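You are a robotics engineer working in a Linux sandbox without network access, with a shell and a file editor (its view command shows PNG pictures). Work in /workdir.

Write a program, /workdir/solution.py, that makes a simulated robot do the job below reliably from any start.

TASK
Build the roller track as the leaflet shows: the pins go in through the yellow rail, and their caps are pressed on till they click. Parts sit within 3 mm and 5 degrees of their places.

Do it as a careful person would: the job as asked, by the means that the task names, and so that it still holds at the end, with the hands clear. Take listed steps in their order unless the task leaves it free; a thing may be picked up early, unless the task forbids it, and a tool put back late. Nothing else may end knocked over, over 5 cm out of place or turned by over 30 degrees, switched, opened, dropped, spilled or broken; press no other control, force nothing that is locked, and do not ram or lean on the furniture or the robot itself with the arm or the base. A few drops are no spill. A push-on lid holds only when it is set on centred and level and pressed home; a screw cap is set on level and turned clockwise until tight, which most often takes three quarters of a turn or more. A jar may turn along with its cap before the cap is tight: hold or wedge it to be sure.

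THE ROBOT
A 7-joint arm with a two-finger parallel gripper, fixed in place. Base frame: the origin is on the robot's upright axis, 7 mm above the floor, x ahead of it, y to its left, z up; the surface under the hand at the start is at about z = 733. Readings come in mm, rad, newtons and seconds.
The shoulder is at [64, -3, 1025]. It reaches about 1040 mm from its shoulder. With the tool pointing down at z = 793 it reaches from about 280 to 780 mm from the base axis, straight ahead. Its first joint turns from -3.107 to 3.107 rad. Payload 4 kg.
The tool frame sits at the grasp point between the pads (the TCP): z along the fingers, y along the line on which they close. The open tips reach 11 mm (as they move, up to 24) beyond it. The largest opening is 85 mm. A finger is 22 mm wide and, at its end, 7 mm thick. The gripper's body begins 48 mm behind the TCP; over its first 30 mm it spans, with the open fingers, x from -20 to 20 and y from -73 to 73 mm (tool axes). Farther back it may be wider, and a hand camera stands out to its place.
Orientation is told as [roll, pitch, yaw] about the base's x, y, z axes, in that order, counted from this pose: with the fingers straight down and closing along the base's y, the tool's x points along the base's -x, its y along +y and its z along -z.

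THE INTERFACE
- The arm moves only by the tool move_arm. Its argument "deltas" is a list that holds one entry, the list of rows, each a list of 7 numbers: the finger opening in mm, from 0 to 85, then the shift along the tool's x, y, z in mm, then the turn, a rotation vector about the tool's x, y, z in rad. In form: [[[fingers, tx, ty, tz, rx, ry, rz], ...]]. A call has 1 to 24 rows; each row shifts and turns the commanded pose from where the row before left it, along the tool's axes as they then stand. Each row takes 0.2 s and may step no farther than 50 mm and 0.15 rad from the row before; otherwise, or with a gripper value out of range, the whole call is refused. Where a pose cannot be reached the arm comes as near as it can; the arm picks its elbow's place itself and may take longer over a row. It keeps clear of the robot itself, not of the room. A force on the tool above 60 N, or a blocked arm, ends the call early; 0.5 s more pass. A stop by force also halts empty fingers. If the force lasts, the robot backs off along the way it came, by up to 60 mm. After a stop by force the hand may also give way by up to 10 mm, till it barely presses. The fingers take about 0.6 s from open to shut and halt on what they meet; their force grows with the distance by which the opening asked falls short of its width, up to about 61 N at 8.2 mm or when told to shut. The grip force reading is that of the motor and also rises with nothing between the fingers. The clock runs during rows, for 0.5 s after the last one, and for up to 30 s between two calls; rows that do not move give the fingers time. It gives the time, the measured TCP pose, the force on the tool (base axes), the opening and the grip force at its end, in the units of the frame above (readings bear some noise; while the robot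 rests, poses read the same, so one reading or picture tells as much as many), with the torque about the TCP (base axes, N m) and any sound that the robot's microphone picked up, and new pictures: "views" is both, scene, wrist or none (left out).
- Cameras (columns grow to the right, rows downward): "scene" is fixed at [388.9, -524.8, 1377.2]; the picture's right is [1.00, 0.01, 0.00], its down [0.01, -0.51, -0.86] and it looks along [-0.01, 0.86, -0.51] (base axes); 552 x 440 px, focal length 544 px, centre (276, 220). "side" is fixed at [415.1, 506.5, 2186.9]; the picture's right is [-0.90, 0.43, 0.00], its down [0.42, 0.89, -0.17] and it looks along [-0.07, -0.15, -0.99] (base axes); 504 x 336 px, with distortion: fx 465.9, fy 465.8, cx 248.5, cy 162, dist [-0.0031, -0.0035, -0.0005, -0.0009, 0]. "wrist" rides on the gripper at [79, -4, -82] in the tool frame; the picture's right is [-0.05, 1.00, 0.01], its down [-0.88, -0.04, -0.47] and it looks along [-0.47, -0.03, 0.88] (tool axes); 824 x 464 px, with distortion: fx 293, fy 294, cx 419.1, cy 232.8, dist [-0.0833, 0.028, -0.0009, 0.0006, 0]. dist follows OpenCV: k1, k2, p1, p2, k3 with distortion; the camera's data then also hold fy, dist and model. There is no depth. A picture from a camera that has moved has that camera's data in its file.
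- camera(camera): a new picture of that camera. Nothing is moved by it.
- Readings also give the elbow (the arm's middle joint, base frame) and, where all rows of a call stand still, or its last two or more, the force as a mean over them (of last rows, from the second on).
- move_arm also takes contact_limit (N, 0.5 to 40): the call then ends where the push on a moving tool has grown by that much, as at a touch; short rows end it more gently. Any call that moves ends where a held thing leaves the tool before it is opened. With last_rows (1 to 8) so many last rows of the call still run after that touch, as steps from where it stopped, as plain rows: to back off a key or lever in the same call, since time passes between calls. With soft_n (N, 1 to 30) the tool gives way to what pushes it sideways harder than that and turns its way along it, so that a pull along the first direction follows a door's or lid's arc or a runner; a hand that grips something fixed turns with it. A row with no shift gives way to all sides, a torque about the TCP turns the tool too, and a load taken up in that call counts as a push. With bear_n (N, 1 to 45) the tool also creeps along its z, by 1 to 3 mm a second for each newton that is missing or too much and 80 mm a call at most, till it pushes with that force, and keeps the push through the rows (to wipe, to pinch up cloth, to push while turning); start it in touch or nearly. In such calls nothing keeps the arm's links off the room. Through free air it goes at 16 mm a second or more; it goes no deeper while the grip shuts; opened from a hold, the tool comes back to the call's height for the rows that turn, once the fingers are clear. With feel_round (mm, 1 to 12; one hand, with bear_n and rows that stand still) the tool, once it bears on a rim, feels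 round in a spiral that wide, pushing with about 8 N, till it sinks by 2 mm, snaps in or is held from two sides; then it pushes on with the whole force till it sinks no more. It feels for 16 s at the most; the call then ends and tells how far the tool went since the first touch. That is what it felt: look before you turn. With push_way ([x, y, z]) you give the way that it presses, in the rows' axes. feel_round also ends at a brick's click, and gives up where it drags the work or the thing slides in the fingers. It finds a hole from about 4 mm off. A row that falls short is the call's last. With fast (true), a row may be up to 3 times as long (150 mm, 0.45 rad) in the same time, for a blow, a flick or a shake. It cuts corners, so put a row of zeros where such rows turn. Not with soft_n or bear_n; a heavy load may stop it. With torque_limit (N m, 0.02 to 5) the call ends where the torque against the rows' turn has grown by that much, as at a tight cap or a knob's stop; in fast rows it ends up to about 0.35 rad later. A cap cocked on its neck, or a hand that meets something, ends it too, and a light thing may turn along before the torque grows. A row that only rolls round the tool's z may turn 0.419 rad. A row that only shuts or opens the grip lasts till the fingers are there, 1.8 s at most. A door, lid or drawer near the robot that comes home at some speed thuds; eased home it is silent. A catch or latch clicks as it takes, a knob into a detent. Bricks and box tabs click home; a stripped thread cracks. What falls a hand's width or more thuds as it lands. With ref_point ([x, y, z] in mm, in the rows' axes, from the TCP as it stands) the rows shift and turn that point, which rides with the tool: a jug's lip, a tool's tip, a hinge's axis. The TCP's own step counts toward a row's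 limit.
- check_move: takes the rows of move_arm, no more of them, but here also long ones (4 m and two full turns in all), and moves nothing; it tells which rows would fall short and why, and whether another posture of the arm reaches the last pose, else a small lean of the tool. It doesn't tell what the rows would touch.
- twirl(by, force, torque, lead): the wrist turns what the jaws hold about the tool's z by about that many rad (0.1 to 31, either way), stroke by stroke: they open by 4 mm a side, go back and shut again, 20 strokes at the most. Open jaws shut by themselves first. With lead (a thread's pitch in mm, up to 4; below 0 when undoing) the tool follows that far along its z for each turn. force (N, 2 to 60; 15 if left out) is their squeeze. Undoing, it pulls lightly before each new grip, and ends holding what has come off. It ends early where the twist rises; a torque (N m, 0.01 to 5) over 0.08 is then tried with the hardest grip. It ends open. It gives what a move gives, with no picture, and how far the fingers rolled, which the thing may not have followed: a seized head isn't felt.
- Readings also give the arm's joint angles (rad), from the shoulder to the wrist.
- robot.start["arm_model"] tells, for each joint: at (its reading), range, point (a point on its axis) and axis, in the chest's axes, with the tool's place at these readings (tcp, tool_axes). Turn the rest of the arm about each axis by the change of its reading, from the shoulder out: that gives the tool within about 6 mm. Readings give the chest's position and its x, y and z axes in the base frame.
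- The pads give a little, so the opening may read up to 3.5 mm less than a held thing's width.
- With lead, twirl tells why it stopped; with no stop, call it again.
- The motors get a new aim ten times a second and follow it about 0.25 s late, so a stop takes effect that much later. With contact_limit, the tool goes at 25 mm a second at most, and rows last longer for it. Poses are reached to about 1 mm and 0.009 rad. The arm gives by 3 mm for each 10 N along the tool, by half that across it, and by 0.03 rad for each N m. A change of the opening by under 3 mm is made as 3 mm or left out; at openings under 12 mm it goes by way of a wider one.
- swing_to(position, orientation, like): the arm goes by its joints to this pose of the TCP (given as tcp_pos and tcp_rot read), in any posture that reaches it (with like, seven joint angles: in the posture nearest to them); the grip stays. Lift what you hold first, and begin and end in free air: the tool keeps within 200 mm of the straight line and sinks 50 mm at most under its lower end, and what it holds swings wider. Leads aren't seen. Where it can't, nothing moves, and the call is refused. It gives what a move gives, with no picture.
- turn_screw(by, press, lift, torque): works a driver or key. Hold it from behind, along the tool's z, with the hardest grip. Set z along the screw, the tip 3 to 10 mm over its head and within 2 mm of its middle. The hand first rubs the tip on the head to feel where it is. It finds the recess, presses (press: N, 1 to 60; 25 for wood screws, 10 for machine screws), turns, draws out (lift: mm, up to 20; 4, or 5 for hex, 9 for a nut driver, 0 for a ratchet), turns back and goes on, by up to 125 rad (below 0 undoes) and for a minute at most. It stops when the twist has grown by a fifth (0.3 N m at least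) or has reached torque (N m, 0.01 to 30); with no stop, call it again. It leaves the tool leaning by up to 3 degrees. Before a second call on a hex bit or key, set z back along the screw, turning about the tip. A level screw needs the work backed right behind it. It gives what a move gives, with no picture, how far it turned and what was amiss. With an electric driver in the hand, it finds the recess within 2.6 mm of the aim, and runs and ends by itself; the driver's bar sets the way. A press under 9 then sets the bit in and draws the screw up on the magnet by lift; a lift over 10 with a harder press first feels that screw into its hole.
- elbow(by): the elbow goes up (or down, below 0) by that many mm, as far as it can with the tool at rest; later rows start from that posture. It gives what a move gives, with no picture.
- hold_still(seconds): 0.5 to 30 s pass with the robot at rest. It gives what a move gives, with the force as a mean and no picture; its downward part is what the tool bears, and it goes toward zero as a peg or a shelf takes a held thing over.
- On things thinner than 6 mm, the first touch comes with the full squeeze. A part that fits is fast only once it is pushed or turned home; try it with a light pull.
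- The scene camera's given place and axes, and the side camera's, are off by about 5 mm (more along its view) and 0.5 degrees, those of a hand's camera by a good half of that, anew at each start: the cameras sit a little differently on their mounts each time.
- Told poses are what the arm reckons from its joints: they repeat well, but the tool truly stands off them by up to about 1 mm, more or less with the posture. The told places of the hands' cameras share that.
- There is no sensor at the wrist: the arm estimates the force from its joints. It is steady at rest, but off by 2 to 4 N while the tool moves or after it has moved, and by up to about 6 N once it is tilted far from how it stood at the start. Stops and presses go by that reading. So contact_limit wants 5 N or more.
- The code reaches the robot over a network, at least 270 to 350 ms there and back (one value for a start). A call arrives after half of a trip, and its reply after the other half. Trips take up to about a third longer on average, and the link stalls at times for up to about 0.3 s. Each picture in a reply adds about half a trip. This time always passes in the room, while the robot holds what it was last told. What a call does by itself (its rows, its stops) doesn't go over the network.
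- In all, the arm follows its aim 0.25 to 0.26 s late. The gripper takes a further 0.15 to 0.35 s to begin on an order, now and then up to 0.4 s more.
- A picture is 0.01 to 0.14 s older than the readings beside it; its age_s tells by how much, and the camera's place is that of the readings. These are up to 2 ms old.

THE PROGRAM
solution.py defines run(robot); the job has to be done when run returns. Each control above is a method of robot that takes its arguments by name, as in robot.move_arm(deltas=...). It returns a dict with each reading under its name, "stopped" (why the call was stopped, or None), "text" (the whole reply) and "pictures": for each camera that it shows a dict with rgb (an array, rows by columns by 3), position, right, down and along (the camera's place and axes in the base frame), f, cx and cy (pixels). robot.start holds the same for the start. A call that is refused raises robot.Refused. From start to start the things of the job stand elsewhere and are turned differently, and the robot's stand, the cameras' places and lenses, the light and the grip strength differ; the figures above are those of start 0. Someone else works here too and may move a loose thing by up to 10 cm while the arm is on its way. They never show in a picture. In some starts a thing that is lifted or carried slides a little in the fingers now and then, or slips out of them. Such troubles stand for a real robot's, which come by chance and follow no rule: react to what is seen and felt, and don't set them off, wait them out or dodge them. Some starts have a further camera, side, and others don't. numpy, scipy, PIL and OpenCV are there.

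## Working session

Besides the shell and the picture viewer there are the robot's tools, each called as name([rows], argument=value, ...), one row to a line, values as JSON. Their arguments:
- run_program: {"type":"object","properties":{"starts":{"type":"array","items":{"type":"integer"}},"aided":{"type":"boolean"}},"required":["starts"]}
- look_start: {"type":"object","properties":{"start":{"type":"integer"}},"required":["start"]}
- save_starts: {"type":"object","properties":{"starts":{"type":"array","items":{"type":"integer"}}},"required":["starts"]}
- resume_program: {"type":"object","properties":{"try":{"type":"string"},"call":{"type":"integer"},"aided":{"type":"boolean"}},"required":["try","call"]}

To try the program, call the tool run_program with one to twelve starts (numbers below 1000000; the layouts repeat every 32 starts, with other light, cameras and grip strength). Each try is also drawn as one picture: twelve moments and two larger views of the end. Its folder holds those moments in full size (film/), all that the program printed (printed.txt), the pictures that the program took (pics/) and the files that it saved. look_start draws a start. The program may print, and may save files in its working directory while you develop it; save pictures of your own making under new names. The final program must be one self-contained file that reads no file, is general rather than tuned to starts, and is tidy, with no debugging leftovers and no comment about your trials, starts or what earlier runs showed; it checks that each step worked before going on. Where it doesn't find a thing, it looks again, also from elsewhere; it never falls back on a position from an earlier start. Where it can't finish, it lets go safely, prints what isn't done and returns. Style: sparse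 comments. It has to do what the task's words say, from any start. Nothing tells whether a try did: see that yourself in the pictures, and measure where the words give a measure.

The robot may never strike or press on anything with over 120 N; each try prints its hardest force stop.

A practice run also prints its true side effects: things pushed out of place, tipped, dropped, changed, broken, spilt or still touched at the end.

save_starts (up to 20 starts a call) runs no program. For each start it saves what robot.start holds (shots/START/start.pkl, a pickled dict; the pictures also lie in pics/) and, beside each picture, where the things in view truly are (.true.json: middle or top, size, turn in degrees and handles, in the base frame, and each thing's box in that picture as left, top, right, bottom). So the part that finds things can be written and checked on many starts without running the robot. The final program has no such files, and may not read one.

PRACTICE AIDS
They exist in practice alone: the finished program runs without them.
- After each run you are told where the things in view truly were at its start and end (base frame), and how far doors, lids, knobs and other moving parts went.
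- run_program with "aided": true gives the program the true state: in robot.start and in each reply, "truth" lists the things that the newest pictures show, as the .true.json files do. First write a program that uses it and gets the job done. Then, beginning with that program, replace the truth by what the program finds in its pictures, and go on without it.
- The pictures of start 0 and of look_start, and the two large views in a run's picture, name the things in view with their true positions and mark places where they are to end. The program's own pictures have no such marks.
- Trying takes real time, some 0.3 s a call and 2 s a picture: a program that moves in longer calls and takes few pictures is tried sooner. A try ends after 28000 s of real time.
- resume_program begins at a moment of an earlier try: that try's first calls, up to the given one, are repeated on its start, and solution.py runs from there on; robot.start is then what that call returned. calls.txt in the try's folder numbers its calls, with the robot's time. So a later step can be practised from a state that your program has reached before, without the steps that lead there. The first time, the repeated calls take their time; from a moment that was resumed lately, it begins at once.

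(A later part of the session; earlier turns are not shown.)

```bash
cd /workdir && cat src/d_arm.py
```

```text
# ---------------------------------------------------------------- the arm

class Setback(Exception):
    """A step did not work out and may be tried again."""


HAND_HULL = np.array([(x, side * y, z) for side in (-1, 1) for x, y, z in [
    (11, 32, 24), (-11, 32, 24), (20, 73, -55), (-20, 73, -55), (85, 20, -75), (110, 20, -95),
    (82, 48, -140), (-58, 20, -85), (35, 35, -220), (-35, 35, -220)]], float)


def hand(yaw, lean=0.0, roll=0.0):
    """Tool axes with the camera looking toward yaw; lean tips the fingers that way, roll turns about it."""
    return Rotation.from_euler("ZXY", [yaw, roll, -lean]).as_matrix() @ FINGERS_DOWN


class Arm:
    WRIST_TO_TCP, WRIST_REACH = 310.0, 718.0

    def __init__(self, robot):
        self.robot, self.last = robot, robot.start
        self.mount = np.zeros(6)
        self.opening = min(85.0, self.last["gripper_width"])
        self.shoulder = np.array(self.last["chest position"]) + np.r_[self.last["arm_model"]["point"][0][:2], 0]
        self.aim, self.aim_axes = self.tcp, self.axes

    @property
    def tcp(self):
        return np.array(self.last["tcp_pos"], float)

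    @property
    def axes(self):
        return axes_of(self.last["tcp_rot"])

    @property
    def force(self):
        return np.array(self.last.get("mean force", self.last["contact_force"]), float)

    @property
    def width(self):
        return self.last["gripper_width"]

    def follow(self, poses, step=45.0, rest=0, **options):
        """Moves through (place, axes) poses. Returns why it ended early, or None."""
        rows = []
        for place, axes in poses:
            shift, twist = place - self.aim, Rotation.from_matrix(self.aim_axes.T @ axes).as_rotvec()
            count = int(max(np.linalg.norm(shift) / step, np.linalg.norm(twist) / 0.145)) + 1
            for _ in range(count):
                rows.append([self.opening, *(shift @ self.aim_axes / count), *(twist / count)])
                self.aim_axes = self.aim_axes @ turn(twist / count)
            self.aim = np.array(place, float)
        rows = np.array(rows + [[self.opening] + [0] * 6] * rest, float).tolist()
        views = options.pop("views", None)
        while rows:
            chunk, rows = rows[:24], rows[24:]
            self.last = self.robot.move_arm(deltas=[chunk], **options, **({"views": views} if views and not rows else {}))
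            ended = self.last["stopped"] or next((key for key in self.last if key.startswith("out of reach")), None)
            if ended:
                self.aim, self.aim_axes = self.tcp, self.axes
                return ended
        return None

    def go(self, place, axes=None, **options):
        """A move that has to arrive."""
        ended = self.follow([(place, self.aim_axes if axes is None else axes)], **options)
        if ended:
            raise Setback(ended)

    def jaws(self, opening):
        self.opening = float(opening)
        self.follow([], rest=3)

    def look(self):
        if "wrist" not in (self.last.get("pictures") or {}):
            self.follow([], rest=1, views="wrist")
        return View(self.last, "wrist", self.mount)

    def settle(self, place, axes, point=np.zeros(3)):
        """Corrects the aim till a point of the tool truly is where this pose puts it."""
        for _ in range(3):
            miss = place + axes @ point - self.tcp - self.axes @ point
            if np.linalg.norm(miss) < 0.4 or np.linalg.norm(miss) > 4:
                return
            self.go(self.aim + 0.9 * miss, rest=1)

    def spare_reach(self, place, axes):
        return self.WRIST_REACH - np.linalg.norm(place - self.WRIST_TO_TCP * axes[:, 2] - self.shoulder)

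    def within_reach(self, place, axes):
        """The place, drawn toward the robot as far as it has to be."""
        while self.spare_reach(place, axes) < 0 and np.hypot(*(place - self.shoulder)[:2]) > 300:
            place = place - 5 * level(heading(place - self.shoulder))
        return place

    def polar(self, place, axes, near=-np.pi):
        """A pose as radius, bearing, height, the wrist's twist (taken nearest to `near`) and the tool's tilt."""
        out = place - self.shoulder
        bearing = heading(out)
        tilt = unit(np.cross(-UP, axes[:, 2])) * angle_between(-UP, axes[:, 2])
        twist = heading(-(turn(-tilt) @ axes)[:, 0]) - bearing
        return np.r_[np.hypot(*out[:2]), bearing, place[2], near + (twist - near + np.pi) % (2 * np.pi) - np.pi,
                     turn(-bearing * UP) @ tilt]

    def from_polar(self, q):
        place = (self.shoulder + q[0] * level(q[1])) * [1, 1, 0] + q[2] * UP
        return place, turn(turn(q[1] * UP) @ q[4:]) @ hand(q[1] + q[3])

    def route(self, place, axes, radius):
        """Poses from here to there that swing and twist no farther out than the radius."""
        start = self.polar(self.aim, self.aim_axes, self.last["joint angles"][6] - np.pi)
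        corners = np.array([start, start, self.polar(place, axes), self.polar(place, axes)])
        corners[1:3, 0] = np.minimum(corners[1:3, 0], radius)
        poses = []
        for a, b in zip(corners, corners[1:]):
            change = b - a
            span = np.linalg.norm(change[:3] * [1, max(a[0], b[0]), 1]) / 43
            count = int(np.ceil(max(span, np.linalg.norm([change[1] + change[3], *change[4:]]) / 0.135)))
            poses += [self.from_polar(a + change * (k + 1) / count) for k in range(count)]
        return poses or [(place, axes)]

    def raise_elbow(self):
        if abs(self.last["joint angles"][2]) > 0.9:
            self.last = self.robot.elbow(by=300)
```

```bash
cd /workdir && cat src/e_job.py
```

```text
# ---------------------------------------------------------------- the job

ROLLS = rad(sorted(range(-36, 37, 2), key=abs))
LEAST_SUPPORT = {ROLLER: 0.48, PIN: 0.55, CAP: 0.6}
HOME = {ROLLER: 0.0, PIN: -2.0, CAP: 54.6}


class Job:
    def __init__(self, robot):
        self.robot, self.arm = robot, Arm(robot)
        self.frame = self.leaflet = self.grip = None
        self.overview, self.guesses, self.loose = [], [], []
        self.done = {ROLLER: set(), PIN: set(), CAP: set()}

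    # ------------------------------------------------------------ getting about

    def room(self, place, axes):
        """Millimetres to spare at a pose: in reach, and to the leaflet, the frame and the loose parts."""
        hull = place + HAND_HULL @ axes.T
        body = hull[HAND_HULL[:, 2] < 0]
        if self.grip:
            hull = np.vstack([hull, self.held(place, axes).at(self.grip[0].half + 10)])
        return min(self.arm.spare_reach(place, axes), self.leaflet.distance(hull).min() - 10,
                   self.frame.distance(body).min() - 6, body[:, 2].min() - self.frame.table - 55)

    def roomiest(self, plans):
        """The first plan (a list of poses) with room all along, or else the one that lacks least."""
        tried = []
        for plan in plans:
            tried.append((min(self.room(*pose) for pose in plan), plan))
            if tried[-1][0] >= 0:
                break
        return max(tried, key=lambda entry: entry[0])[1]

    def rise(self):
        arm, height = self.arm, self.frame.table + 108
        if arm.aim[2] < height - 1:
            arm.go(arm.within_reach(np.r_[arm.aim[:2], height], arm.aim_axes), step=25)

    def travel(self, place, axes):
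        """Goes over everything that lies on the table, then down to the pose."""
        arm = self.arm
        self.rise()
        over = arm.within_reach(np.r_[place[:2], max(place[2], self.frame.table + 108)], axes)
        route = self.roomiest(arm.route(over, axes, radius) for radius in range(860, 360, -30))
        ended = arm.follow(route, step=25 if self.grip else 45)
        if ended:
            raise Setback(ended)
        arm.raise_elbow()
        arm.go(place, step=20, rest=1, views="wrist")

    def view_from(self, along, across, up, facing, lean=0):
        frame, arm = self.frame, self.arm
        axes = hand(frame.yaw + rad(facing), rad(lean))
        self.travel(arm.within_reach(frame.middle + np.array([along, across, up]) @ frame.axes, axes), axes)
        return arm.look()

    # ------------------------------------------------------------ finding things

    def frame_guesses(self):
        start, arm = self.robot.start, self.arm
        for camera in ("scene", "wrist", "side"):
            if camera in start["pictures"]:
                yield from spot_frames(View(start, camera))
        for bearing in rad([0, 45, 90, 135, -45, -90, -135]):
            arm.go(arm.within_reach(np.r_[arm.aim[:2], TOLD_TABLE + 330], arm.aim_axes))
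            arm.follow(arm.route(*arm.from_polar(np.r_[460, bearing, arm.aim[2], -np.pi / 2, 0, 0, 0]), 460))
            yield from spot_frames(arm.look())
            yield from spot_frames(View({**arm.last, **self.robot.camera(camera="scene")}, "scene"))

    def find_frame(self):
        """Measures the frame from all round, and with it how the hand camera truly sits."""
        arm = self.arm
        for self.frame in self.frame_guesses():
            self.leaflet = Leaflet([], self.frame)
            arm.opening = 85
            nearer = spot_frames(self.view_from(0, 30, 160, -90), self.frame.middle, 300)
            if not nearer:
                continue
            self.frame = Frame(fit_edges(frame_model(), [arm.look()], nearer[0].x, (10, 10, 15, 0.08, 0), shade=rail_shade)[0])
            views = [arm.look()] + [self.view_from(*station) for station in (
                (0, 65, 65, -90), (0, 65, 62, -90, 25), (-50, 0, 90, 180, -10),
                (0, -30, 120, 90), (0, -65, 65, 90), (0, -65, 62, 90, 25))]
            x = np.r_[self.frame.x, np.zeros(6)]
            for _ in range(2):
                x, support = fit_edges(frame_model(), views, x, (5, 5, 8, 0.03, 0.04, 3, 3, 3, 0.006, 0.006, 0.006),
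                                       shade=rail_shade)
            note("frame", x, support)
            if support > 0.65:
                self.frame, arm.mount = Frame(x), x[5:]
                return True
        return False

    def survey(self, along=0):
        self.arm.opening = 85
        stations = [(along, v, 210, 90 if v < 0 else -90, -5) for v in (-330, -200, -70, 70, 200, 330)]
        if self.frame.local(self.arm.tcp)[1] > 0:
            stations.reverse()
        self.overview = [self.view_from(*station) for station in stations]
        self.leaflet = Leaflet(self.overview, self.frame)

    def at_home(self, kind, index, frame=None):
        frame = frame or self.frame
        return Part.lying(kind, frame.seat(index, HOME[kind]) - 0.5 * UP, frame.across * (-1 if kind is CAP else 1), frame.scale)

    def spot_loose(self, kind, views, near=None):
        fitted = [self.at_home(other, index) for other in self.done for index in self.done[other]]
        guesses = []
        for guess, view in sorted(((guess, view) for view in views for guess in spot(kind, view, self.frame, near)),
                                  key=lambda entry: -entry[0][0]):
            taken = fitted + [Part(kind, [*middle, yaw, 0, self.frame.scale]) for _, middle, yaw in guesses]
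            if not self.leaflet.hides(guess[1], view.eye) and all(part.distance(guess[1][None])[0] > 5 for part in taken):
                guesses.append(guess)
        return guesses

    def look_over(self, kind, middle, yaw):
        """Two views of a place, from nearly above and at a slant, and the parts that both show."""
        arm = self.arm
        stations = ((45, 135), (-25, 105)) if kind is PIN else ((60, 100), (-5, 75))
        ways = sorted((yaw, yaw + np.pi), key=lambda way: level(way) @ arm.aim_axes[:, 0])
        plans = ([(middle - axes[:, 0] * ahead - axes[:, 2] * back, axes) for ahead, back in stations]
                 for axes in (hand(way, 0, roll) for roll in ROLLS for way in ways))
        arm.opening = 70
        views = []
        for place, axes in self.roomiest(plans):
            self.travel(arm.within_reach(place, axes), axes)
            views.append(arm.look())
        parts = [identify(kind, guess, views, self.frame) for guess in self.spot_loose(kind, views[:1], middle)[:5]]
        note("seen", kind.name, [(p.x, p.support) for p in parts])
        return views, [part for part in parts if part.support > LEAST_SUPPORT[kind]]

    def find(self, kind):
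        """A loose part and the views of it. Where the known places fail, the table is surveyed anew."""
        for along in (None, 0, -90, 60):
            if along is not None:
                self.survey(along)
                self.guess_from_overview(kind)
            while self.guesses:
                _, middle, yaw = self.guesses.pop(0)
                views, parts = self.look_over(kind, middle, yaw)
                if parts:
                    part = min(parts, key=lambda part: np.linalg.norm(part.middle - middle))
                    self.loose = [other for other in self.loose if all(p.distance(other.middle[None])[0] > 0 for p in parts)]
                    self.loose += [other for other in parts if part.distance(other.middle[None])[0] > 0]
                    self.guesses = [guess for guess in self.guesses if part.distance(guess[1][None])[0] > 8]
                    return part, views
        raise Missing(f"no loose {kind.name} can be found")

    def guess_from_overview(self, kind):
        guesses, wanted = self.spot_loose(kind, self.overview), 4 - len(self.done[kind])
        self.guesses = sorted(guesses[:wanted], key=lambda guess: np.linalg.norm(guess[1] - self.arm.shoulder))
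        self.guesses += guesses[wanted:wanted + 2]
        note("guesses", kind.name, [(round(g[0], 2), g[1]) for g in self.guesses])

    # ------------------------------------------------------------ holding things

    def held(self, place=None, axes=None):
        """The part in the fingers, with the tool at this pose or where it is now."""
        kind, middle, axis = self.grip
        if place is None:
            place, axes = self.arm.tcp, self.arm.axes
        return Part.lying(kind, place + axes @ middle, axes @ axis, self.frame.scale)

    def note_grip(self, part):
        self.grip = part.kind, (part.middle - self.arm.tcp) @ self.arm.axes, part.axis @ self.arm.axes

    def pose_for(self, middle, axis, up):
        """The tool's pose that gives the held part this place and axis, with the hand toward `up`."""
        _, offset, own_axis = self.grip
        bases = []
        for ahead, over in ((axis, up), (own_axis, -UP)):
            side = unit(np.cross(over, ahead))
            bases.append(np.array([ahead, side, np.cross(ahead, side)]))
        axes = bases[0].T @ bases[1]
        return middle - axes @ offset, axes

    def grasps(self, part):
        """Pairs of poses, over the part and at it, plainest first."""
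        kind = part.kind
        on_rest = part.middle[2] - self.frame.table > (kind.rest - 4) * part.scale
        along, usual_lean = {ROLLER: (0, 0), PIN: (-56, rad(20)), CAP: (-6.7, 0)}[kind]
        ways = [part.yaw] if kind is PIN else [part.yaw, part.yaw + np.pi]
        choices = [(abs(roll) + 2 * abs(extra) + 0.05 * level(way) @ self.arm.aim_axes[:, 0], way, usual_lean + extra, roll)
                   for way in ways for extra in rad([0, -6, 6, -12, -20, -30, -40]) for roll in ROLLS]
        for _, way, lean, roll in sorted(choices):
            depth = {ROLLER: 11, PIN: 7, CAP: 8}[kind]
            if kind is CAP and on_rest:
                depth = 4.2 - 10.5 * abs(np.sin(roll)) - 11 * abs(np.sin(lean))
            if depth > 1:
                axes = hand(way, lean, roll)
                place = part.at(along) - (tip_reach(2 * kind.radius) - depth) * axes[:, 2]
                yield [(place - 50 * axes[:, 2], axes), (place, axes)]

    def pick(self, kind):
        arm = self.arm
        part, views = self.find(kind)
        if kind is CAP:
            part = mouth_forward(part, views[1])
        arm.opening = kind.opening
        self.travel(*self.roomiest(self.grasps(part))[0])
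        view = arm.look()
        part = part.fitted(views + [view], self.frame)
        again = part.fitted([view], self.frame, (0.5, 0.5, 0, 0, 0), 0)
        note("pick", kind.name, part.x, part.support, again.middle - part.middle, again.support)
        if again.support < 0.35:
            raise Setback(f"the {kind.name} is no longer where it was")
        part = mouth_forward(again, view) if kind is CAP else again
        over, at = self.roomiest(self.grasps(part))
        self.travel(*over) if angle_between(over[1][:, 0], arm.aim_axes[:, 0]) > 0.5 else None
        arm.go(at[0] - 24 * at[1][:, 2], at[1], step=15)
        blocked = arm.follow([at], contact_limit=8)
        if blocked:
            arm.go(*over, step=15)
            raise Setback(f"the fingers met something beside the {kind.name}")
        arm.settle(*at)
        diameter = 2 * kind.radius * part.scale
        arm.jaws(diameter - 7 if kind is ROLLER else 0)
        note("grip", arm.width, diameter, arm.last["gripper_force"], arm.tcp - at[0], arm.force)
        if not diameter - 4 < arm.width < diameter + 0.8:
            arm.jaws(kind.opening)
            arm.go(*over, step=15)
            raise Setback(f"the fingers did not close on the {kind.name}")
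        self.note_grip(part)
        self.grip = kind, self.grip[1] * [1, 0, 1], unit(self.grip[2] * [1, 0, 1])
        arm.go(arm.aim + 12 * UP, step=6)
        arm.go(*over, step=20)

    def check_hold(self):
        """Sees how the part sits in the fingers, and returns the frame as it appears from here."""
        view, before = self.arm.look(), self.held()
        part = before.fitted([view], self.frame, (2.5, 0.7, 2.5, 0.01, 0.06), 2)
        same = before.fitted([view], self.frame, (0.7, 0.5, 0, 0.01, 0.02), 0)
        note("hold", part.kind.name, self.frame.axes @ (part.middle - before.middle), part.x[3:5] - before.x[3:5], part.support,
             "same", self.frame.axes @ (same.middle - before.middle), same.x[3:5] - before.x[3:5], same.support)
        if same.support > part.support - 0.08:
            part = same
        if part.support > 0.3:
            self.note_grip(part)
        empty = set(range(4)) - self.done[ROLLER]
        x, support = fit_edges(frame_model(empty), [view], self.frame.x, (0.5, 0.5, 0.2, 0.002, 0))
        note("local", self.frame.axes @ (x[:3] - self.frame.middle), support)
        return Frame(x) if support > 0.5 and np.linalg.norm(x[:3] - self.frame.middle) < 1.5 else self.frame

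    def upright_for(self, goals):
        """The way up for the hand, as near to upright as lets it take the part through these (middle, axis)."""
        ups = [turn(roll * self.frame.across) @ UP for roll in ROLLS]
        return max(ups, key=lambda up: min(3, *(self.room(*self.pose_for(*goal, up)) for goal in goals)))

    def release(self, by=9):
        self.arm.jaws(self.arm.width + by)
        self.grip = None
        self.arm.go(self.arm.aim - 35 * self.arm.aim_axes[:, 2], step=15)

    def offset_from_home(self, kind, index):
        """How far a fitted part is seen to sit from its place, along, across and above the frame."""
        home = self.at_home(kind, index)
        part = home.fitted([self.arm.look()], self.frame, (3, 1, 0, 0.02, 0))
        note("home", kind.name, index, self.frame.axes @ (part.middle - home.middle), part.support)
        return self.frame.axes @ (part.middle - home.middle) if part.support > 0.3 else np.full(3, np.inf)

    # ------------------------------------------------------------ the three steps

    def lay_roller(self, index):
        arm = self.arm
        way = np.sign(self.held().axis @ self.frame.across)
        goal = self.frame.seat(index) + 42 * UP, way * self.frame.across
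        up = self.upright_for([goal])
        self.travel(*self.pose_for(*goal, up))
        frame = self.check_hold()
        for aside in (0, 1, -1, 2, -2, 3.2, -3.2):
            seat = frame.seat(index, aside)
            over = self.pose_for(seat + 28 * UP, way * frame.across, up)
            arm.go(*over, step=10, rest=1)
            arm.settle(*over)
            arm.follow([self.pose_for(seat - 1.5 * UP, way * frame.across, up)], contact_limit=7)
            note("lowered", aside, frame.local(self.held().middle), frame.axes @ arm.force)
            if frame.local(self.held().middle)[2] < 3:
                break
        else:
            raise Setback("the roller does not go down between the rails")
        self.release()
        if np.linalg.norm(self.offset_from_home(ROLLER, index)) > 3:
            raise Setback("the roller does not lie in its cradles")

    def insert_pin(self, index):
        arm = self.arm

        def entered(depth, frame):
            """The head starts high, over whatever lies beside the frame, and sinks as the pin goes in."""
            axis = unit(frame.across - UP * min(0.08, 1.2 / max(depth, 1)) * (depth < 60))
            return frame.seat(index, -Frame.HALF_WIDTH) + (depth - PIN.half) * frame.scale * axis + 0.2 * UP, axis

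        first, axis = entered(-8, self.frame)
        up = self.upright_for([(first + 25 * UP, axis), entered(104, self.frame)])
        self.travel(*self.pose_for(first + 14 * UP, axis, up))
        frame = self.check_hold()
        ready = self.pose_for(*entered(-4, frame), up)
        arm.go(*ready, step=10, rest=1)
        arm.settle(*ready, self.grip[1] + PIN.half * frame.scale * self.grip[2])
        arm.follow([self.pose_for(*entered(depth, frame), up) for depth in (15, 22, 30, 40, 55, 70, 100)], contact_limit=11)
        depth = frame.local(self.held().at(PIN.half))[1] + Frame.HALF_WIDTH
        note("pin in", depth, frame.axes @ arm.force)
        if depth < 75:
            arm.go(*ready, step=8)
            raise Setback("the pin does not go in")
        self.release(12)
        self.push_pin_home(index)

    def push_pin_home(self, index):
        """Pushes on the head with the shut fingers."""
        arm, frame = self.arm, self.frame
        head = self.at_home(PIN, index).at(-PIN.half) - 11 * frame.across
        gap = 30
        plans = ([(head + way - (tip_reach(0) - 5) * axes[:, 2], axes)
                  for way in (30 * UP - gap * frame.across, -gap * frame.across, 4 * frame.across)]
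                 for axes in (hand(frame.yaw + np.pi / 2, 0, roll) for roll in ROLLS))
        over, behind, through = self.roomiest(plans)
        arm.opening = 0
        self.travel(*over)
        arm.follow([behind], contact_limit=8)
        arm.follow([through], contact_limit=14)
        short = (head - arm.tcp) @ frame.across
        note("pushed", short, frame.axes @ arm.force)
        arm.go(arm.aim - 12 * frame.across, step=10)
        arm.go(*over, step=20, rest=1, views="wrist")
        self.offset_from_home(PIN, index)
        if short > 1.5:
            raise Setback("the pin does not go home")

    def press_cap(self, index):
        arm, scale = self.arm, self.frame.scale

        def hooked(tilt, frame, up):
            """The cap, tilted so that the upper edge of its bore rests on the pin just past the pin's taper."""
            axis, over = (-frame.across * np.cos(tilt) - up * np.sin(tilt)), (up * np.cos(tilt) - frame.across * np.sin(tilt))
            rest = self.at_home(PIN, index, frame).at(PIN.half - 6.3) + 7 * scale * up
            return rest - scale * (7.4 * axis + 7.3 * over), axis

        tilt = rad(25)
        first, axis = hooked(tilt, self.frame, UP)
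        up = self.upright_for([(first + 25 * UP, axis), hooked(0, self.frame, UP)])
        middle, axis = hooked(0, self.frame, up)
        self.travel(*self.pose_for(middle + 14 * self.frame.across + 24 * UP, axis, up))
        frame = self.check_hold()
        place, axes = self.pose_for(*hooked(tilt, frame, up), up)
        arm.go(place + 9 * frame.across + 20 * up, axes, step=10)
        arm.go(place + 9 * frame.across + 1.5 * up, step=8, rest=1)
        arm.settle(arm.aim, axes)
        arm.go(arm.aim - 9 * frame.across, step=3, rest=2, views="wrist")
        note("over", frame.axes @ (arm.tcp - place), frame.axes @ arm.force)
        bias = arm.aim - place - 5 * up
        arm.go(place + bias, step=2, rest=2, views="wrist")
        note("rests", frame.axes @ (arm.tcp - place), frame.axes @ arm.force)
        poses = [self.pose_for(*hooked(angle, frame, up), up) for angle in np.linspace(tilt, 0, 9)[1:]]
        arm.follow([(place + bias, axes) for place, axes in poses], rest=2, views="wrist")
        note("level", frame.axes @ (arm.tcp - poses[-1][0]), frame.axes @ arm.force)
        clicked = self.rock_on(frame, up)
        self.release(12)
        arm.follow([], rest=1, views="wrist")
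        offset = self.offset_from_home(CAP, index)
        if not clicked or np.linalg.norm(offset) > 3:
            raise Setback("the cap did not click home")

    def rock_on(self, frame, up):
        """Presses the cap on. The pin slides from a straight push, so it is jammed sideways in the rails
        while the cap is rocked ahead about the side on which it bears."""
        arm, ahead = self.arm, -frame.across
        side = np.cross(up, ahead)
        centre = self.held().at(4.5)

        def pose(advance, aside, angle):
            axis = turn(angle * up) @ ahead
            return self.pose_for(centre + advance * ahead + aside * side - 4.5 * frame.scale * axis, axis, up)

        advance = angle = 0.0
        clicked = False
        for stroke in range(16):
            way, load = (-1) ** stroke, 9 + max(0, stroke - 5) * 1.5
            arm.follow([pose(advance, way * load, angle)], step=5, rest=2)
            loaded = frame.axes @ arm.force
            for goal in (0, -0.1 * way):
                advance += 7 * abs(goal - angle)
                angle = goal
                arm.follow([pose(advance, way * load, angle)], rest=2)
                clicked = clicked or "heard" in arm.last
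                if clicked:
                    break
            now = self.held().at(4.5) - centre
            note("rock", stroke, "cmd", round(advance, 1), "now", frame.axes @ now, "gap", frame.local(self.held().at(8))[1] - 46, loaded, frame.axes @ arm.force, arm.width)
            advance = now @ ahead
            if clicked:
                break
        arm.follow([pose(advance, 0, 0)], step=3, rest=2)
        note("rocked", frame.axes @ (self.held().at(4.5) - centre), frame.axes @ arm.force)
        return clicked

    def build(self):
        if not self.find_frame():
            raise Missing("the frame cannot be found")
        self.survey()
        for kind, fit in ((ROLLER, self.lay_roller), (PIN, self.insert_pin), (CAP, self.press_cap)):
            self.guess_from_overview(kind)
            self.loose = []
            for index in (3, 2, 1, 0):
                self.pick(kind)
                fit(index)
                self.done[kind].add(index)
        self.view_from(0, 30, 120, -90)


class Missing(Exception):
    """The job cannot go on."""


def run(robot):
    Job(robot).build()
```

View /workdir/runs/016_start0/film.png

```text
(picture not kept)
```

```bash
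cd /workdir && ls runs/016_start0 && cat dev.py mont.py summ.py && ls start0/pics shots/0 shots/0/pics
```

```text
calls.txt
film
film.png
log.pkl
notes.txt
pics
printed.txt
solution.py
import glob, pickle, json, os, sys, time
import numpy as np, cv2
np.set_printoptions(suppress=True,precision=2,linewidth=200)
for _f in sorted(glob.glob('/workdir/src/*.py')): exec(compile(open(_f).read(),_f,'exec'))
from mont import mont
def bgr(v): return np.clip(v.rgb[...,::-1],0,255).astype(np.uint8).copy()
def draw(v,items,k=2,crop=None,mask=False):
    im=bgr(v)
    if mask:
        im=(255*(im/255.)**.6).astype(np.uint8)
    im=cv2.resize(im,None,fx=k,fy=k,interpolation=cv2.INTER_CUBIC)
    if mask:
        cs,_=cv2.findContours(cv2.resize(1-v.free,None,fx=k,fy=k,interpolation=cv2.INTER_NEAREST),cv2.RETR_LIST,cv2.CHAIN_APPROX_NONE); cv2.drawContours(im,cs,-1,(255,0,255),1)
    for model,x in items:
        P,T,ok=model(x,v,True); uv=v.project(P); ok=ok&v.sees(uv)
        for q in uv[ok]: cv2.circle(im,tuple((((q+.5)*k-.5)*16).round().astype(int)),14,(0,255,0),-1,cv2.LINE_AA,4)
    if crop is not None:
        c,h,w=crop; c=np.array(c)*k
        im=cv2.getRectSubPix(im,(int(2*w*k),int(2*h*k)),(float(round(c[0]))-.5,float(round(c[1]))-.5))
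    return im
def load(p):
    log=pickle.load(open(glob.glob(f'/workdir/runs/{p}/log.pkl')[-1],'rb')); return log,[l for l in log[1:] if 'wrist' in (l.get('pictures') or {})]
def truth(log):
    T={}
    for l in log:
        for t in l.get('truth',[]): T[t['name'],tuple(t['centre'])]=t
    return list(T.values())
NAMES={'roller':'roller','pin':'axle pin','cap':'axle cap'}
def dataset():
    cal=pickle.load(open('/workdir/cal.pkl','rb'))
    for p,x in cal.items():
        log,R=load(p); yield p,log,[View(r,mount=x[5:]) for r in R],Frame(x)
import cv2, numpy as np, sys
def mont(fs, cols, out, scale=1):
    ims=[cv2.imread(f) if isinstance(f,str) else f for f in fs]
    h=max(i.shape[0] for i in ims); w=max(i.shape[1] for i in ims)
    rows=(len(ims)+cols-1)//cols
    M=np.zeros((rows*h,cols*w,3),np.uint8)
    for k,i in enumerate(ims):
        M[k//cols*h:k//cols*h+i.shape[0],k%cols*w:k%cols*w+i.shape[1]]=i
    if scale!=1: M=cv2.resize(M,None,fx=scale,fy=scale,interpolation=cv2.INTER_AREA if scale<1 else cv2.INTER_CUBIC)
    cv2.imwrite(out,M)
if __name__=='__main__':
    mont(sys.argv[4:],int(sys.argv[2]),sys.argv[1],float(sys.argv[3]))
import pickle, json, numpy as np
def things(s):
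    st=pickle.load(open(f'shots/{s}/start.pkl','rb'))
    T={}
    for c in st['pictures']:
        for t in json.load(open(f'shots/{s}/pics/000_{c}.true.json'))['things']:
            T[(t['name'],tuple(t['centre']))]=t
    return st,list(T.values())
if __name__=='__main__':
  for s in range(32):
    st,T=things(s)
    tz=min(t['foot_top_z'][0] for t in T if t['name']=='roller')-18.3
    o=f"{s} {len(st['pictures'])} f{st['pictures']['wrist']['f']:.0f} b{np.degrees(np.arctan2(st['tcp_pos'][1],st['tcp_pos'][0]-60)):.0f}"
    for n in ('roller','axle pin','axle cap'):
        L=[t for t in T if t['name']==n]
        r=[np.hypot(t['centre'][0]-60,t['centre'][1]) for t in L]; c=np.mean([t['centre'] for t in L],0)
        o+=f" | {n[-3:]} r{min(r):.0f}-{max(r):.0f} b{np.degrees(np.arctan2(c[1],c[0]-60)):.0f} "+','.join(f"{t['centre'][2]-tz:.0f}"+('' if abs(t['tilt']-90)<2 else f"/{t['tilt']}") for t in (L if n=='axle pin' or any(abs(t['tilt']-90)>=2 for t in L) else L[:1]))
    for t in T:
        if t['name']=='leaflet': o+=f" | leaf r{np.hypot(t['centre'][0]-60,t['centre'][1]):.0f} {t['size']}"
    print(o)
shots/0:
pics
start.pkl

shots/0/pics:
000_scene.json
000_scene.png
000_scene.true.json
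000_side.json
000_side.png
000_side.true.json
000_wrist.json
000_wrist.png
000_wrist.true.json

start0/pics:
000_scene.json
000_scene.png
000_side.json
000_side.png
000_wrist.json
000_wrist.png
```

run_program(starts=[1,3,9,12,18,24,26,29], aided=true)

```text
start 1: the program crashed; ended at 283 s after 159 calls; force stops 0; side effects: track pin is still touched; picture: runs/017_start1/film.png
truly, at the start (base frame, mm): roller middle [684.0, -14.0, 782.0], turned 58.0 degrees; axle pin middle [290.0, 399.0, 775.0], turned -65.0 degrees; roller middle [716.0, 36.0, 782.0], turned 147.0 degrees; axle pin middle [331.0, 428.0, 775.0], turned -46.0 degrees; roller middle [749.0, 86.0, 782.0], turned 147.0 degrees; axle pin middle [373.0, 457.0, 775.0], turned -65.0 degrees; roller middle [782.0, 136.0, 782.0], turned -124.0 degrees; axle pin middle [414.0, 485.0, 775.0], turned -46.0 degrees; axle cap middle [418.0, 283.0, 781.0], turned -84.0 degrees; axle cap middle [448.0, 317.0, 781.0], turned -134.0 degrees; axle cap middle [479.0, 351.0, 781.0], turned -138.0 degrees; axle cap middle [509.0, 385.0, 781.0], turned 158.0 degrees; cap board middle [464.0, 334.0, 761.0], turned -42.0 degrees; pin board middle [347.0, 449.0, 759.0], turned -55.0 degrees
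truly, at the end (base frame, mm): roller middle [671.0, 273.0, 790.0], turned 41.0 degrees; axle pin middle [742.0, 192.0, 798.0], turned -172.0 degrees; roller middle [629.0, 238.0, 790.0], turned -139.0 degrees; axle pin middle [331.0, 428.0, 775.0], turned 20.0 degrees; roller middle [589.0, 202.0, 790.0], turned 41.0 degrees; axle pin middle [372.0, 456.0, 775.0], turned 12.0 degrees; roller middle [548.0, 167.0, 790.0], turned 41.0 degrees; axle pin middle [414.0, 485.0, 775.0], turned -32.0 degrees; axle cap middle [418.0, 283.0, 781.0], turned -84.0 degrees; axle cap middle [448.0, 317.0, 781.0], turned -134.0 degrees; axle cap middle [479.0, 351.0, 781.0], turned -138.0 degrees; axle cap middle [509.0, 385.0, 781.0], turned 158.0 degrees; roller board middle [733.0, 61.0, 761.0], turned -33.0 degrees; leaflet middle [815.0, 434.0, 874.0], turned -40.0 degrees; cap board middle [464.0, 334.0, 761.0], turned -42.0 degrees
calls 160 pics 47 time 282.4 cpu 15
Traceback (most recent call last):
  File "solution.py", line 1137, in run
    try: _run(r)
         ~~~~^^^
  File "solution.py", line 1109, in run
    Job(robot).build()
    ~~~~~~~~~~~~~~~~^^
  File "solution.py", line 1099, in build
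    fit(index)
    ~~~^^^^^^^
  File "solution.py", line 998, in insert_pin
    raise Setback("the pin does not go in")
<run_path>.Setback: the pin does not go in

start 3: the program crashed; ended at 266 s after 145 calls; force stops 0; side effects: track pin is still touched; picture: runs/017_start3/film.png
truly, at the start (base frame, mm): roller middle [245.0, 381.0, 774.0], turned -152.0 degrees; axle pin middle [631.0, -55.0, 767.0], turned -1.0 degrees; roller middle [298.0, 409.0, 774.0], turned 28.0 degrees; axle pin middle [678.0, -35.0, 767.0], turned -2.0 degrees; roller middle [352.0, 437.0, 774.0], turned -153.0 degrees; axle pin middle [724.0, -15.0, 767.0], turned -131.0 degrees; roller middle [406.0, 464.0, 774.0], turned -152.0 degrees; axle pin middle [770.0, 6.0, 767.0], turned -131.0 degrees; axle cap middle [469.0, 247.0, 773.0], turned 37.0 degrees; axle cap middle [507.0, 273.0, 773.0], turned 37.0 degrees; axle cap middle [545.0, 299.0, 773.0], turned 32.0 degrees; axle cap middle [583.0, 325.0, 773.0], turned 36.0 degrees; roller board middle [325.0, 423.0, 753.0], turned -63.0 degrees
truly, at the end (base frame, mm): roller middle [662.0, 242.0, 782.0], turned 39.0 degrees; axle pin middle [731.0, 159.0, 787.0], turned -168.0 degrees; roller middle [620.0, 207.0, 782.0], turned -141.0 degrees; axle pin middle [678.0, -35.0, 767.0], turned 11.0 degrees; roller middle [578.0, 173.0, 782.0], turned -141.0 degrees; axle pin middle [724.0, -14.0, 767.0], turned -135.0 degrees; roller middle [536.0, 139.0, 782.0], turned -141.0 degrees; axle pin middle [771.0, 6.0, 767.0], turned -143.0 degrees; axle cap middle [469.0, 247.0, 773.0], turned 37.0 degrees; axle cap middle [507.0, 273.0, 773.0], turned 37.0 degrees; axle cap middle [545.0,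 299.0, 773.0], turned 32.0 degrees; axle cap middle [583.0, 325.0, 773.0], turned 36.0 degrees; pin board middle [698.0, -17.0, 751.0], turned -66.0 degrees; leaflet middle [889.0, 328.0, 864.0], turned -29.0 degrees; cap board middle [526.0, 286.0, 753.0], turned -56.0 degrees
calls 146 pics 40 time 265.4 cpu 13
Traceback (most recent call last):
  File "solution.py", line 1137, in run
    try: _run(r)
         ~~~~^^^
  File "solution.py", line 1109, in run
    Job(robot).build()
    ~~~~~~~~~~~~~~~~^^
  File "solution.py", line 1099, in build
    fit(index)
    ~~~^^^^^^^
  File "solution.py", line 998, in insert_pin
    raise Setback("the pin does not go in")
<run_path>.Setback: the pin does not go in

start 9: the program crashed; ended at 541 s after 301 calls; force stops 0; side effects: none; picture: runs/017_start9/film.png
truly, at the start (base frame, mm): roller middle [729.0, 63.0, 775.0], turned -146.0 degrees; axle pin middle [389.0, 453.0, 768.0], turned -54.0 degrees; roller middle [778.0, 97.0, 775.0], turned 40.0 degrees; axle pin middle [431.0, 478.0, 768.0], turned -64.0 degrees; roller middle [827.0, 130.0, 775.0], turned -146.0 degrees; axle pin middle [474.0, 504.0, 768.0], turned -54.0 degrees; roller middle [877.0, 163.0, 775.0], turned 36.0 degrees; axle pin middle [517.0, 530.0, 768.0], turned -64.0 degrees; axle cap middle [489.0, 320.0, 772.0], turned -26.0 degrees; axle cap middle [529.0, 353.0, 772.0], turned -16.0 degrees; axle cap middle [569.0, 386.0, 772.0], turned -86.0 degrees; axle cap middle [609.0, 419.0, 772.0], turned -76.0 degrees; pin board middle [449.0, 498.0, 752.0], turned -59.0 degrees; cap board middle [549.0, 370.0, 753.0], turned -51.0 degrees
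truly, at the end (base frame, mm): roller middle [677.0, 280.0, 783.0], turned 41.0 degrees; axle pin middle [678.0, 278.0, 784.0], turned -139.0 degrees; roller middle [635.0, 246.0, 783.0], turned 41.0 degrees; axle pin middle [637.0, 244.0, 784.0], turned -139.0 degrees; roller middle [594.0, 211.0, 783.0], turned 41.0 degrees; axle pin middle [596.0, 209.0, 784.0], turned -139.0 degrees; roller middle [554.0, 176.0, 783.0], turned 41.0 degrees; axle pin middle [556.0, 174.0, 784.0], turned -139.0 degrees; axle cap middle [643.0, 320.0, 784.0], turned -140.0 degrees; axle cap middle [530.0, 352.0, 772.0], turned -140.0 degrees; axle cap middle [569.0, 386.0, 772.0], turned -141.0 degrees; axle cap middle [609.0, 419.0, 772.0], turned -141.0 degrees; cap board middle [549.0, 370.0, 753.0], turned -51.0 degrees; pin board middle [451.0, 498.0, 752.0], turned -58.0 degrees; roller board middle [802.0, 113.0, 754.0], turned -56.0 degrees; leaflet middle [916.0, 437.0, 876.0], turned -51.0 degrees
calls 302 pics 71 time 541.2 cpu 18
Traceback (most recent call last):
  File "solution.py", line 1137, in run
    try: _run(r)
         ~~~~^^^
  File "solution.py", line 1109, in run
    Job(robot).build()
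    ~~~~~~~~~~~~~~~~^^
  File "solution.py", line 1098, in build
    self.pick(kind)
    ~~~~~~~~~^^^^^^
  File "solution.py", line 915, in pick
    raise Setback(f"the fingers did not close on the {kind.name}")
<run_path>.Setback: the fingers did not close on the cap

start 12: the program crashed; ended at 639 s after 366 calls; force stops 0; side effects: none; picture: runs/017_start12/film.png
truly, at the start (base frame, mm): roller middle [540.0, 110.0, 770.0], turned -136.0 degrees; axle pin middle [171.0, 475.0, 764.0], turned -85.0 degrees; roller middle [584.0, 150.0, 770.0], turned -137.0 degrees; axle pin middle [204.0, 513.0, 764.0], turned -52.0 degrees; roller middle [628.0, 190.0, 770.0], turned -135.0 degrees; axle pin middle [250.0, 541.0, 764.0], turned -161.0 degrees; roller middle [672.0, 231.0, 770.0], turned -136.0 degrees; axle pin middle [270.0, 587.0, 764.0], turned 2.0 degrees; axle cap middle [300.0, 297.0, 770.0], turned -149.0 degrees; axle cap middle [325.0, 335.0, 770.0], turned -125.0 degrees; axle cap middle [350.0, 373.0, 770.0], turned -125.0 degrees; axle cap middle [375.0, 411.0, 770.0], turned 4.0 degrees; roller board middle [606.0, 170.0, 750.0], turned -47.0 degrees; cap board middle [337.0, 354.0, 750.0], turned -33.0 degrees
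truly, at the end (base frame, mm): roller middle [507.0, 346.0, 779.0], turned -140.0 degrees; axle pin middle [509.0, 344.0, 780.0], turned -140.0 degrees; roller middle [467.0, 311.0, 779.0], turned -140.0 degrees; axle pin middle [475.0, 301.0, 780.0], turned -140.0 degrees; roller middle [424.0, 277.0, 779.0], turned -140.0 degrees; axle pin middle [426.0, 275.0, 780.0], turned -140.0 degrees; roller middle [383.0, 243.0, 779.0], turned -140.0 degrees; axle pin middle [385.0, 240.0, 780.0], turned -140.0 degrees; axle cap middle [474.0, 386.0, 780.0], turned 144.0 degrees; axle cap middle [430.0, 355.0, 751.0], turned -45.0 degrees; axle cap middle [350.0, 374.0, 770.0], turned -125.0 degrees; axle cap middle [375.0, 412.0, 770.0], turned -19.0 degrees; cap board middle [338.0, 355.0, 750.0], turned -33.0 degrees; roller board middle [607.0, 171.0, 750.0], turned -48.0 degrees; pin board middle [215.0, 537.0, 748.0], turned -41.0 degrees; leaflet middle [737.0, 476.0, 879.0], turned -59.0 degrees
calls 367 pics 76 time 638.8 cpu 19
Traceback (most recent call last):
  File "solution.py", line 1137, in run
    try: _run(r)
         ~~~~^^^
  File "solution.py", line 1109, in run
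    Job(robot).build()
    ~~~~~~~~~~~~~~~~^^
  File "solution.py", line 1099, in build
    fit(index)
    ~~~^^^^^^^
  File "solution.py", line 1055, in press_cap
    raise Setback("the cap did not click home")
<run_path>.Setback: the cap did not click home

start 18: the program crashed; ended at 356 s after 211 calls; force stops 0; side effects: track pin is still touched; picture: runs/017_start18/film.png
truly, at the start (base frame, mm): roller middle [177.0, 332.0, 785.0], turned -124.0 degrees; axle pin middle [697.0, -53.0, 771.0], turned -177.0 degrees; roller middle [215.0, 379.0, 785.0], turned -126.0 degrees; axle pin middle [709.0, 15.0, 778.0], turned -89.0 degrees; roller middle [254.0, 426.0, 785.0], turned 47.0 degrees; axle pin middle [691.0, 65.0, 778.0], turned 57.0 degrees; roller middle [293.0, 473.0, 785.0], turned 51.0 degrees; axle pin middle [687.0, 115.0, 778.0], turned 2.0 degrees; axle cap middle [373.0, 372.0, 783.0], turned 124.0 degrees; axle cap middle [400.0, 413.0, 783.0], turned 126.0 degrees; axle cap middle [426.0, 453.0, 783.0], turned 125.0 degrees; axle cap middle [452.0, 494.0, 783.0], turned 112.0 degrees; roller board middle [235.0, 403.0, 764.0], turned -39.0 degrees; cap board middle [413.0, 433.0, 763.0], turned -33.0 degrees
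truly, at the end (base frame, mm): roller middle [529.0, 259.0, 794.0], turned -139.0 degrees; axle pin middle [518.0, 104.0, 797.0], turned 74.0 degrees; roller middle [488.0, 223.0, 794.0], turned -139.0 degrees; axle pin middle [531.0, 256.0, 794.0], turned -139.0 degrees; roller middle [447.0, 186.0, 793.0], turned -139.0 degrees; axle pin middle [691.0, 65.0, 778.0], turned 55.0 degrees; roller middle [406.0, 150.0, 793.0], turned 41.0 degrees; axle pin middle [490.0, 220.0, 794.0], turned -139.0 degrees; axle cap middle [373.0, 372.0, 783.0], turned 124.0 degrees; axle cap middle [400.0, 413.0, 783.0], turned 126.0 degrees; axle cap middle [426.0, 453.0, 783.0], turned 125.0 degrees; axle cap middle [452.0, 494.0, 783.0], turned 112.0 degrees; pin board middle [685.0, 39.0, 762.0], turned 4.0 degrees; leaflet middle [788.0, 381.0, 888.0], turned -53.0 degrees; cap board middle [413.0, 433.0, 763.0], turned -33.0 degrees
calls 212 pics 52 time 355.5 cpu 15
Traceback (most recent call last):
  File "solution.py", line 1137, in run
    try: _run(r)
         ~~~~^^^
  File "solution.py", line 1109, in run
    Job(robot).build()
    ~~~~~~~~~~~~~~~~^^
  File "solution.py", line 1099, in build
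    fit(index)
    ~~~^^^^^^^
  File "solution.py", line 998, in insert_pin
    raise Setback("the pin does not go in")
<run_path>.Setback: the pin does not go in

start 24: the program crashed; ended at 300 s after 168 calls; force stops 0; side effects: none; picture: runs/017_start24/film.png
truly, at the start (base frame, mm): roller middle [658.0, 164.0, 767.0], turned 32.0 degrees; axle pin middle [239.0, 568.0, 760.0], turned 149.0 degrees; roller middle [609.0, 133.0, 767.0], turned 32.0 degrees; axle pin middle [194.0, 512.0, 753.0], turned -34.0 degrees; roller middle [559.0, 102.0, 767.0], turned 32.0 degrees; axle pin middle [172.0, 474.0, 753.0], turned -38.0 degrees; roller middle [510.0, 71.0, 767.0], turned -153.0 degrees; axle pin middle [157.0, 447.0, 760.0], turned 149.0 degrees; axle cap middle [301.0, 348.0, 767.0], turned 162.0 degrees; axle cap middle [317.0, 396.0, 767.0], turned -57.0 degrees; axle cap middle [333.0, 444.0, 767.0], turned -71.0 degrees; axle cap middle [349.0, 493.0, 767.0], turned -43.0 degrees; cap board middle [325.0, 420.0, 747.0], turned -18.0 degrees; leaflet middle [710.0, 444.0, 865.0], turned -58.0 degrees; roller board middle [584.0, 118.0, 746.0], turned 122.0 degrees; pin board middle [204.0, 503.0, 744.0], turned 146.0 degrees
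truly, at the end (base frame, mm): roller middle [413.0, 239.0, 775.0], turned -138.0 degrees; axle pin middle [246.0, 568.0, 760.0], turned 58.0 degrees; roller middle [451.0, 275.0, 775.0], turned -138.0 degrees; axle pin middle [201.0, 510.0, 753.0], turned -115.0 degrees; roller middle [491.0, 310.0, 775.0], turned -138.0 degrees; axle pin middle [177.0, 471.0, 753.0], turned -126.0 degrees; roller middle [529.0, 345.0, 775.0], turned -138.0 degrees; axle pin middle [531.0, 343.0, 776.0], turned -138.0 degrees; axle cap middle [301.0, 348.0, 767.0], turned 162.0 degrees; axle cap middle [317.0, 396.0, 767.0], turned -57.0 degrees; axle cap middle [333.0, 444.0, 767.0], turned -71.0 degrees; axle cap middle [349.0, 493.0, 767.0], turned -43.0 degrees; pin board middle [210.0, 503.0, 744.0], turned 145.0 degrees; cap board middle [325.0, 420.0, 747.0], turned -18.0 degrees
calls 169 pics 45 time 299.3 cpu 14
Traceback (most recent call last):
  File "solution.py", line 1137, in run
    try: _run(r)
         ~~~~^^^
  File "solution.py", line 1109, in run
    Job(robot).build()
    ~~~~~~~~~~~~~~~~^^
  File "solution.py", line 1098, in build
    self.pick(kind)
    ~~~~~~~~~^^^^^^
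  File "solution.py", line 907, in pick
    raise Setback(f"the fingers met something beside the {kind.name}")
<run_path>.Setback: the fingers met something beside the pin

start 26: the program crashed; ended at 414 s after 240 calls; force stops 0; side effects: track pin is still touched; picture: runs/017_start26/film.png
truly, at the start (base frame, mm): roller middle [379.0, 448.0, 776.0], turned 28.0 degrees; axle pin middle [639.0, -46.0, 769.0], turned -99.0 degrees; roller middle [428.0, 482.0, 776.0], turned -139.0 degrees; axle pin middle [691.0, -55.0, 769.0], turned 32.0 degrees; roller middle [478.0, 517.0, 776.0], turned 35.0 degrees; axle pin middle [739.0, -33.0, 769.0], turned -93.0 degrees; roller middle [527.0, 551.0, 776.0], turned -139.0 degrees; axle pin middle [789.0, -26.0, 769.0], turned -66.0 degrees; axle cap middle [348.0, 211.0, 775.0], turned 146.0 degrees; axle cap middle [376.0, 251.0, 775.0], turned 146.0 degrees; axle cap middle [403.0, 291.0, 775.0], turned 146.0 degrees; axle cap middle [431.0, 331.0, 775.0], turned 146.0 degrees; pin board middle [713.0, -28.0, 753.0], turned -82.0 degrees; cap board middle [390.0, 271.0, 755.0], turned -34.0 degrees; leaflet middle [795.0, 341.0, 866.0], turned -43.0 degrees
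truly, at the end (base frame, mm): roller middle [615.0, 275.0, 785.0], turned -137.0 degrees; axle pin middle [617.0, 272.0, 785.0], turned -137.0 degrees; roller middle [576.0, 237.0, 785.0], turned -137.0 degrees; axle pin middle [578.0, 235.0, 785.0], turned 43.0 degrees; roller middle [536.0, 200.0, 785.0], turned 43.0 degrees; axle pin middle [538.0, 198.0, 785.0], turned 43.0 degrees; roller middle [498.0, 161.0, 784.0], turned 43.0 degrees; axle pin middle [571.0, 84.0, 789.0], turned 69.0 degrees; axle cap middle [348.0, 211.0, 775.0], turned 146.0 degrees; axle cap middle [376.0, 251.0, 775.0], turned 146.0 degrees; axle cap middle [403.0, 291.0, 775.0], turned 146.0 degrees; axle cap middle [431.0, 331.0, 775.0], turned 146.0 degrees; pin board middle [713.0, -28.0, 753.0], turned -82.0 degrees; cap board middle [390.0, 271.0, 755.0], turned -34.0 degrees; leaflet middle [795.0, 341.0, 866.0], turned -43.0 degrees
calls 241 pics 58 time 413.5 cpu 15
Traceback (most recent call last):
  File "solution.py", line 1137, in run
    try: _run(r)
         ~~~~^^^
  File "solution.py", line 1109, in run
    Job(robot).build()
    ~~~~~~~~~~~~~~~~^^
  File "solution.py", line 1099, in build
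    fit(index)
    ~~~^^^^^^^
  File "solution.py", line 998, in insert_pin
    raise Setback("the pin does not go in")
<run_path>.Setback: the pin does not go in

start 29: the program crashed; ended at 373 s after 214 calls; force stops 0; side effects: track pin is still touched; picture: runs/017_start29/film.png
truly, at the start (base frame, mm): roller middle [263.0, 478.0, 773.0], turned 38.0 degrees; axle pin middle [678.0, 121.0, 766.0], turned -96.0 degrees; roller middle [310.0, 516.0, 773.0], turned 38.0 degrees; axle pin middle [728.0, 129.0, 766.0], turned -81.0 degrees; roller middle [358.0, 553.0, 773.0], turned -142.0 degrees; axle pin middle [778.0, 136.0, 766.0], turned -81.0 degrees; roller middle [405.0, 590.0, 773.0], turned 38.0 degrees; axle pin middle [828.0, 144.0, 766.0], turned -67.0 degrees; axle cap middle [467.0, 449.0, 770.0], turned 11.0 degrees; axle cap middle [515.0, 459.0, 770.0], turned 11.0 degrees; axle cap middle [563.0, 469.0, 770.0], turned 11.0 degrees; axle cap middle [610.0, 479.0, 770.0], turned 74.0 degrees; roller board middle [334.0, 534.0, 752.0], turned -52.0 degrees
truly, at the end (base frame, mm): roller middle [669.0, 378.0, 781.0], turned -136.0 degrees; axle pin middle [671.0, 376.0, 782.0], turned -136.0 degrees; roller middle [630.0, 340.0, 781.0], turned -136.0 degrees; axle pin middle [632.0, 338.0, 782.0], turned -136.0 degrees; roller middle [591.0, 302.0, 781.0], turned -136.0 degrees; axle pin middle [667.0, 228.0, 793.0], turned 34.0 degrees; roller middle [552.0, 264.0, 781.0], turned -136.0 degrees; axle pin middle [829.0, 147.0, 766.0], turned -172.0 degrees; axle cap middle [467.0, 449.0, 770.0], turned 11.0 degrees; axle cap middle [515.0, 459.0, 770.0], turned 11.0 degrees; axle cap middle [563.0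, 469.0, 770.0], turned 11.0 degrees; axle cap middle [610.0, 479.0, 770.0], turned 74.0 degrees; pin board middle [753.0, 144.0, 750.0], turned -82.0 degrees; cap board middle [539.0, 464.0, 751.0], turned -78.0 degrees; leaflet middle [829.0, 565.0, 879.0], turned -48.0 degrees
calls 215 pics 52 time 372.6 cpu 15
Traceback (most recent call last):
  File "solution.py", line 1137, in run
    try: _run(r)
         ~~~~^^^
  File "solution.py", line 1109, in run
    Job(robot).build()
    ~~~~~~~~~~~~~~~~^^
  File "solution.py", line 1099, in build
    fit(index)
    ~~~^^^^^^^
  File "solution.py", line 998, in insert_pin
    raise Setback("the pin does not go in")
<run_path>.Setback: the pin does not go in
```

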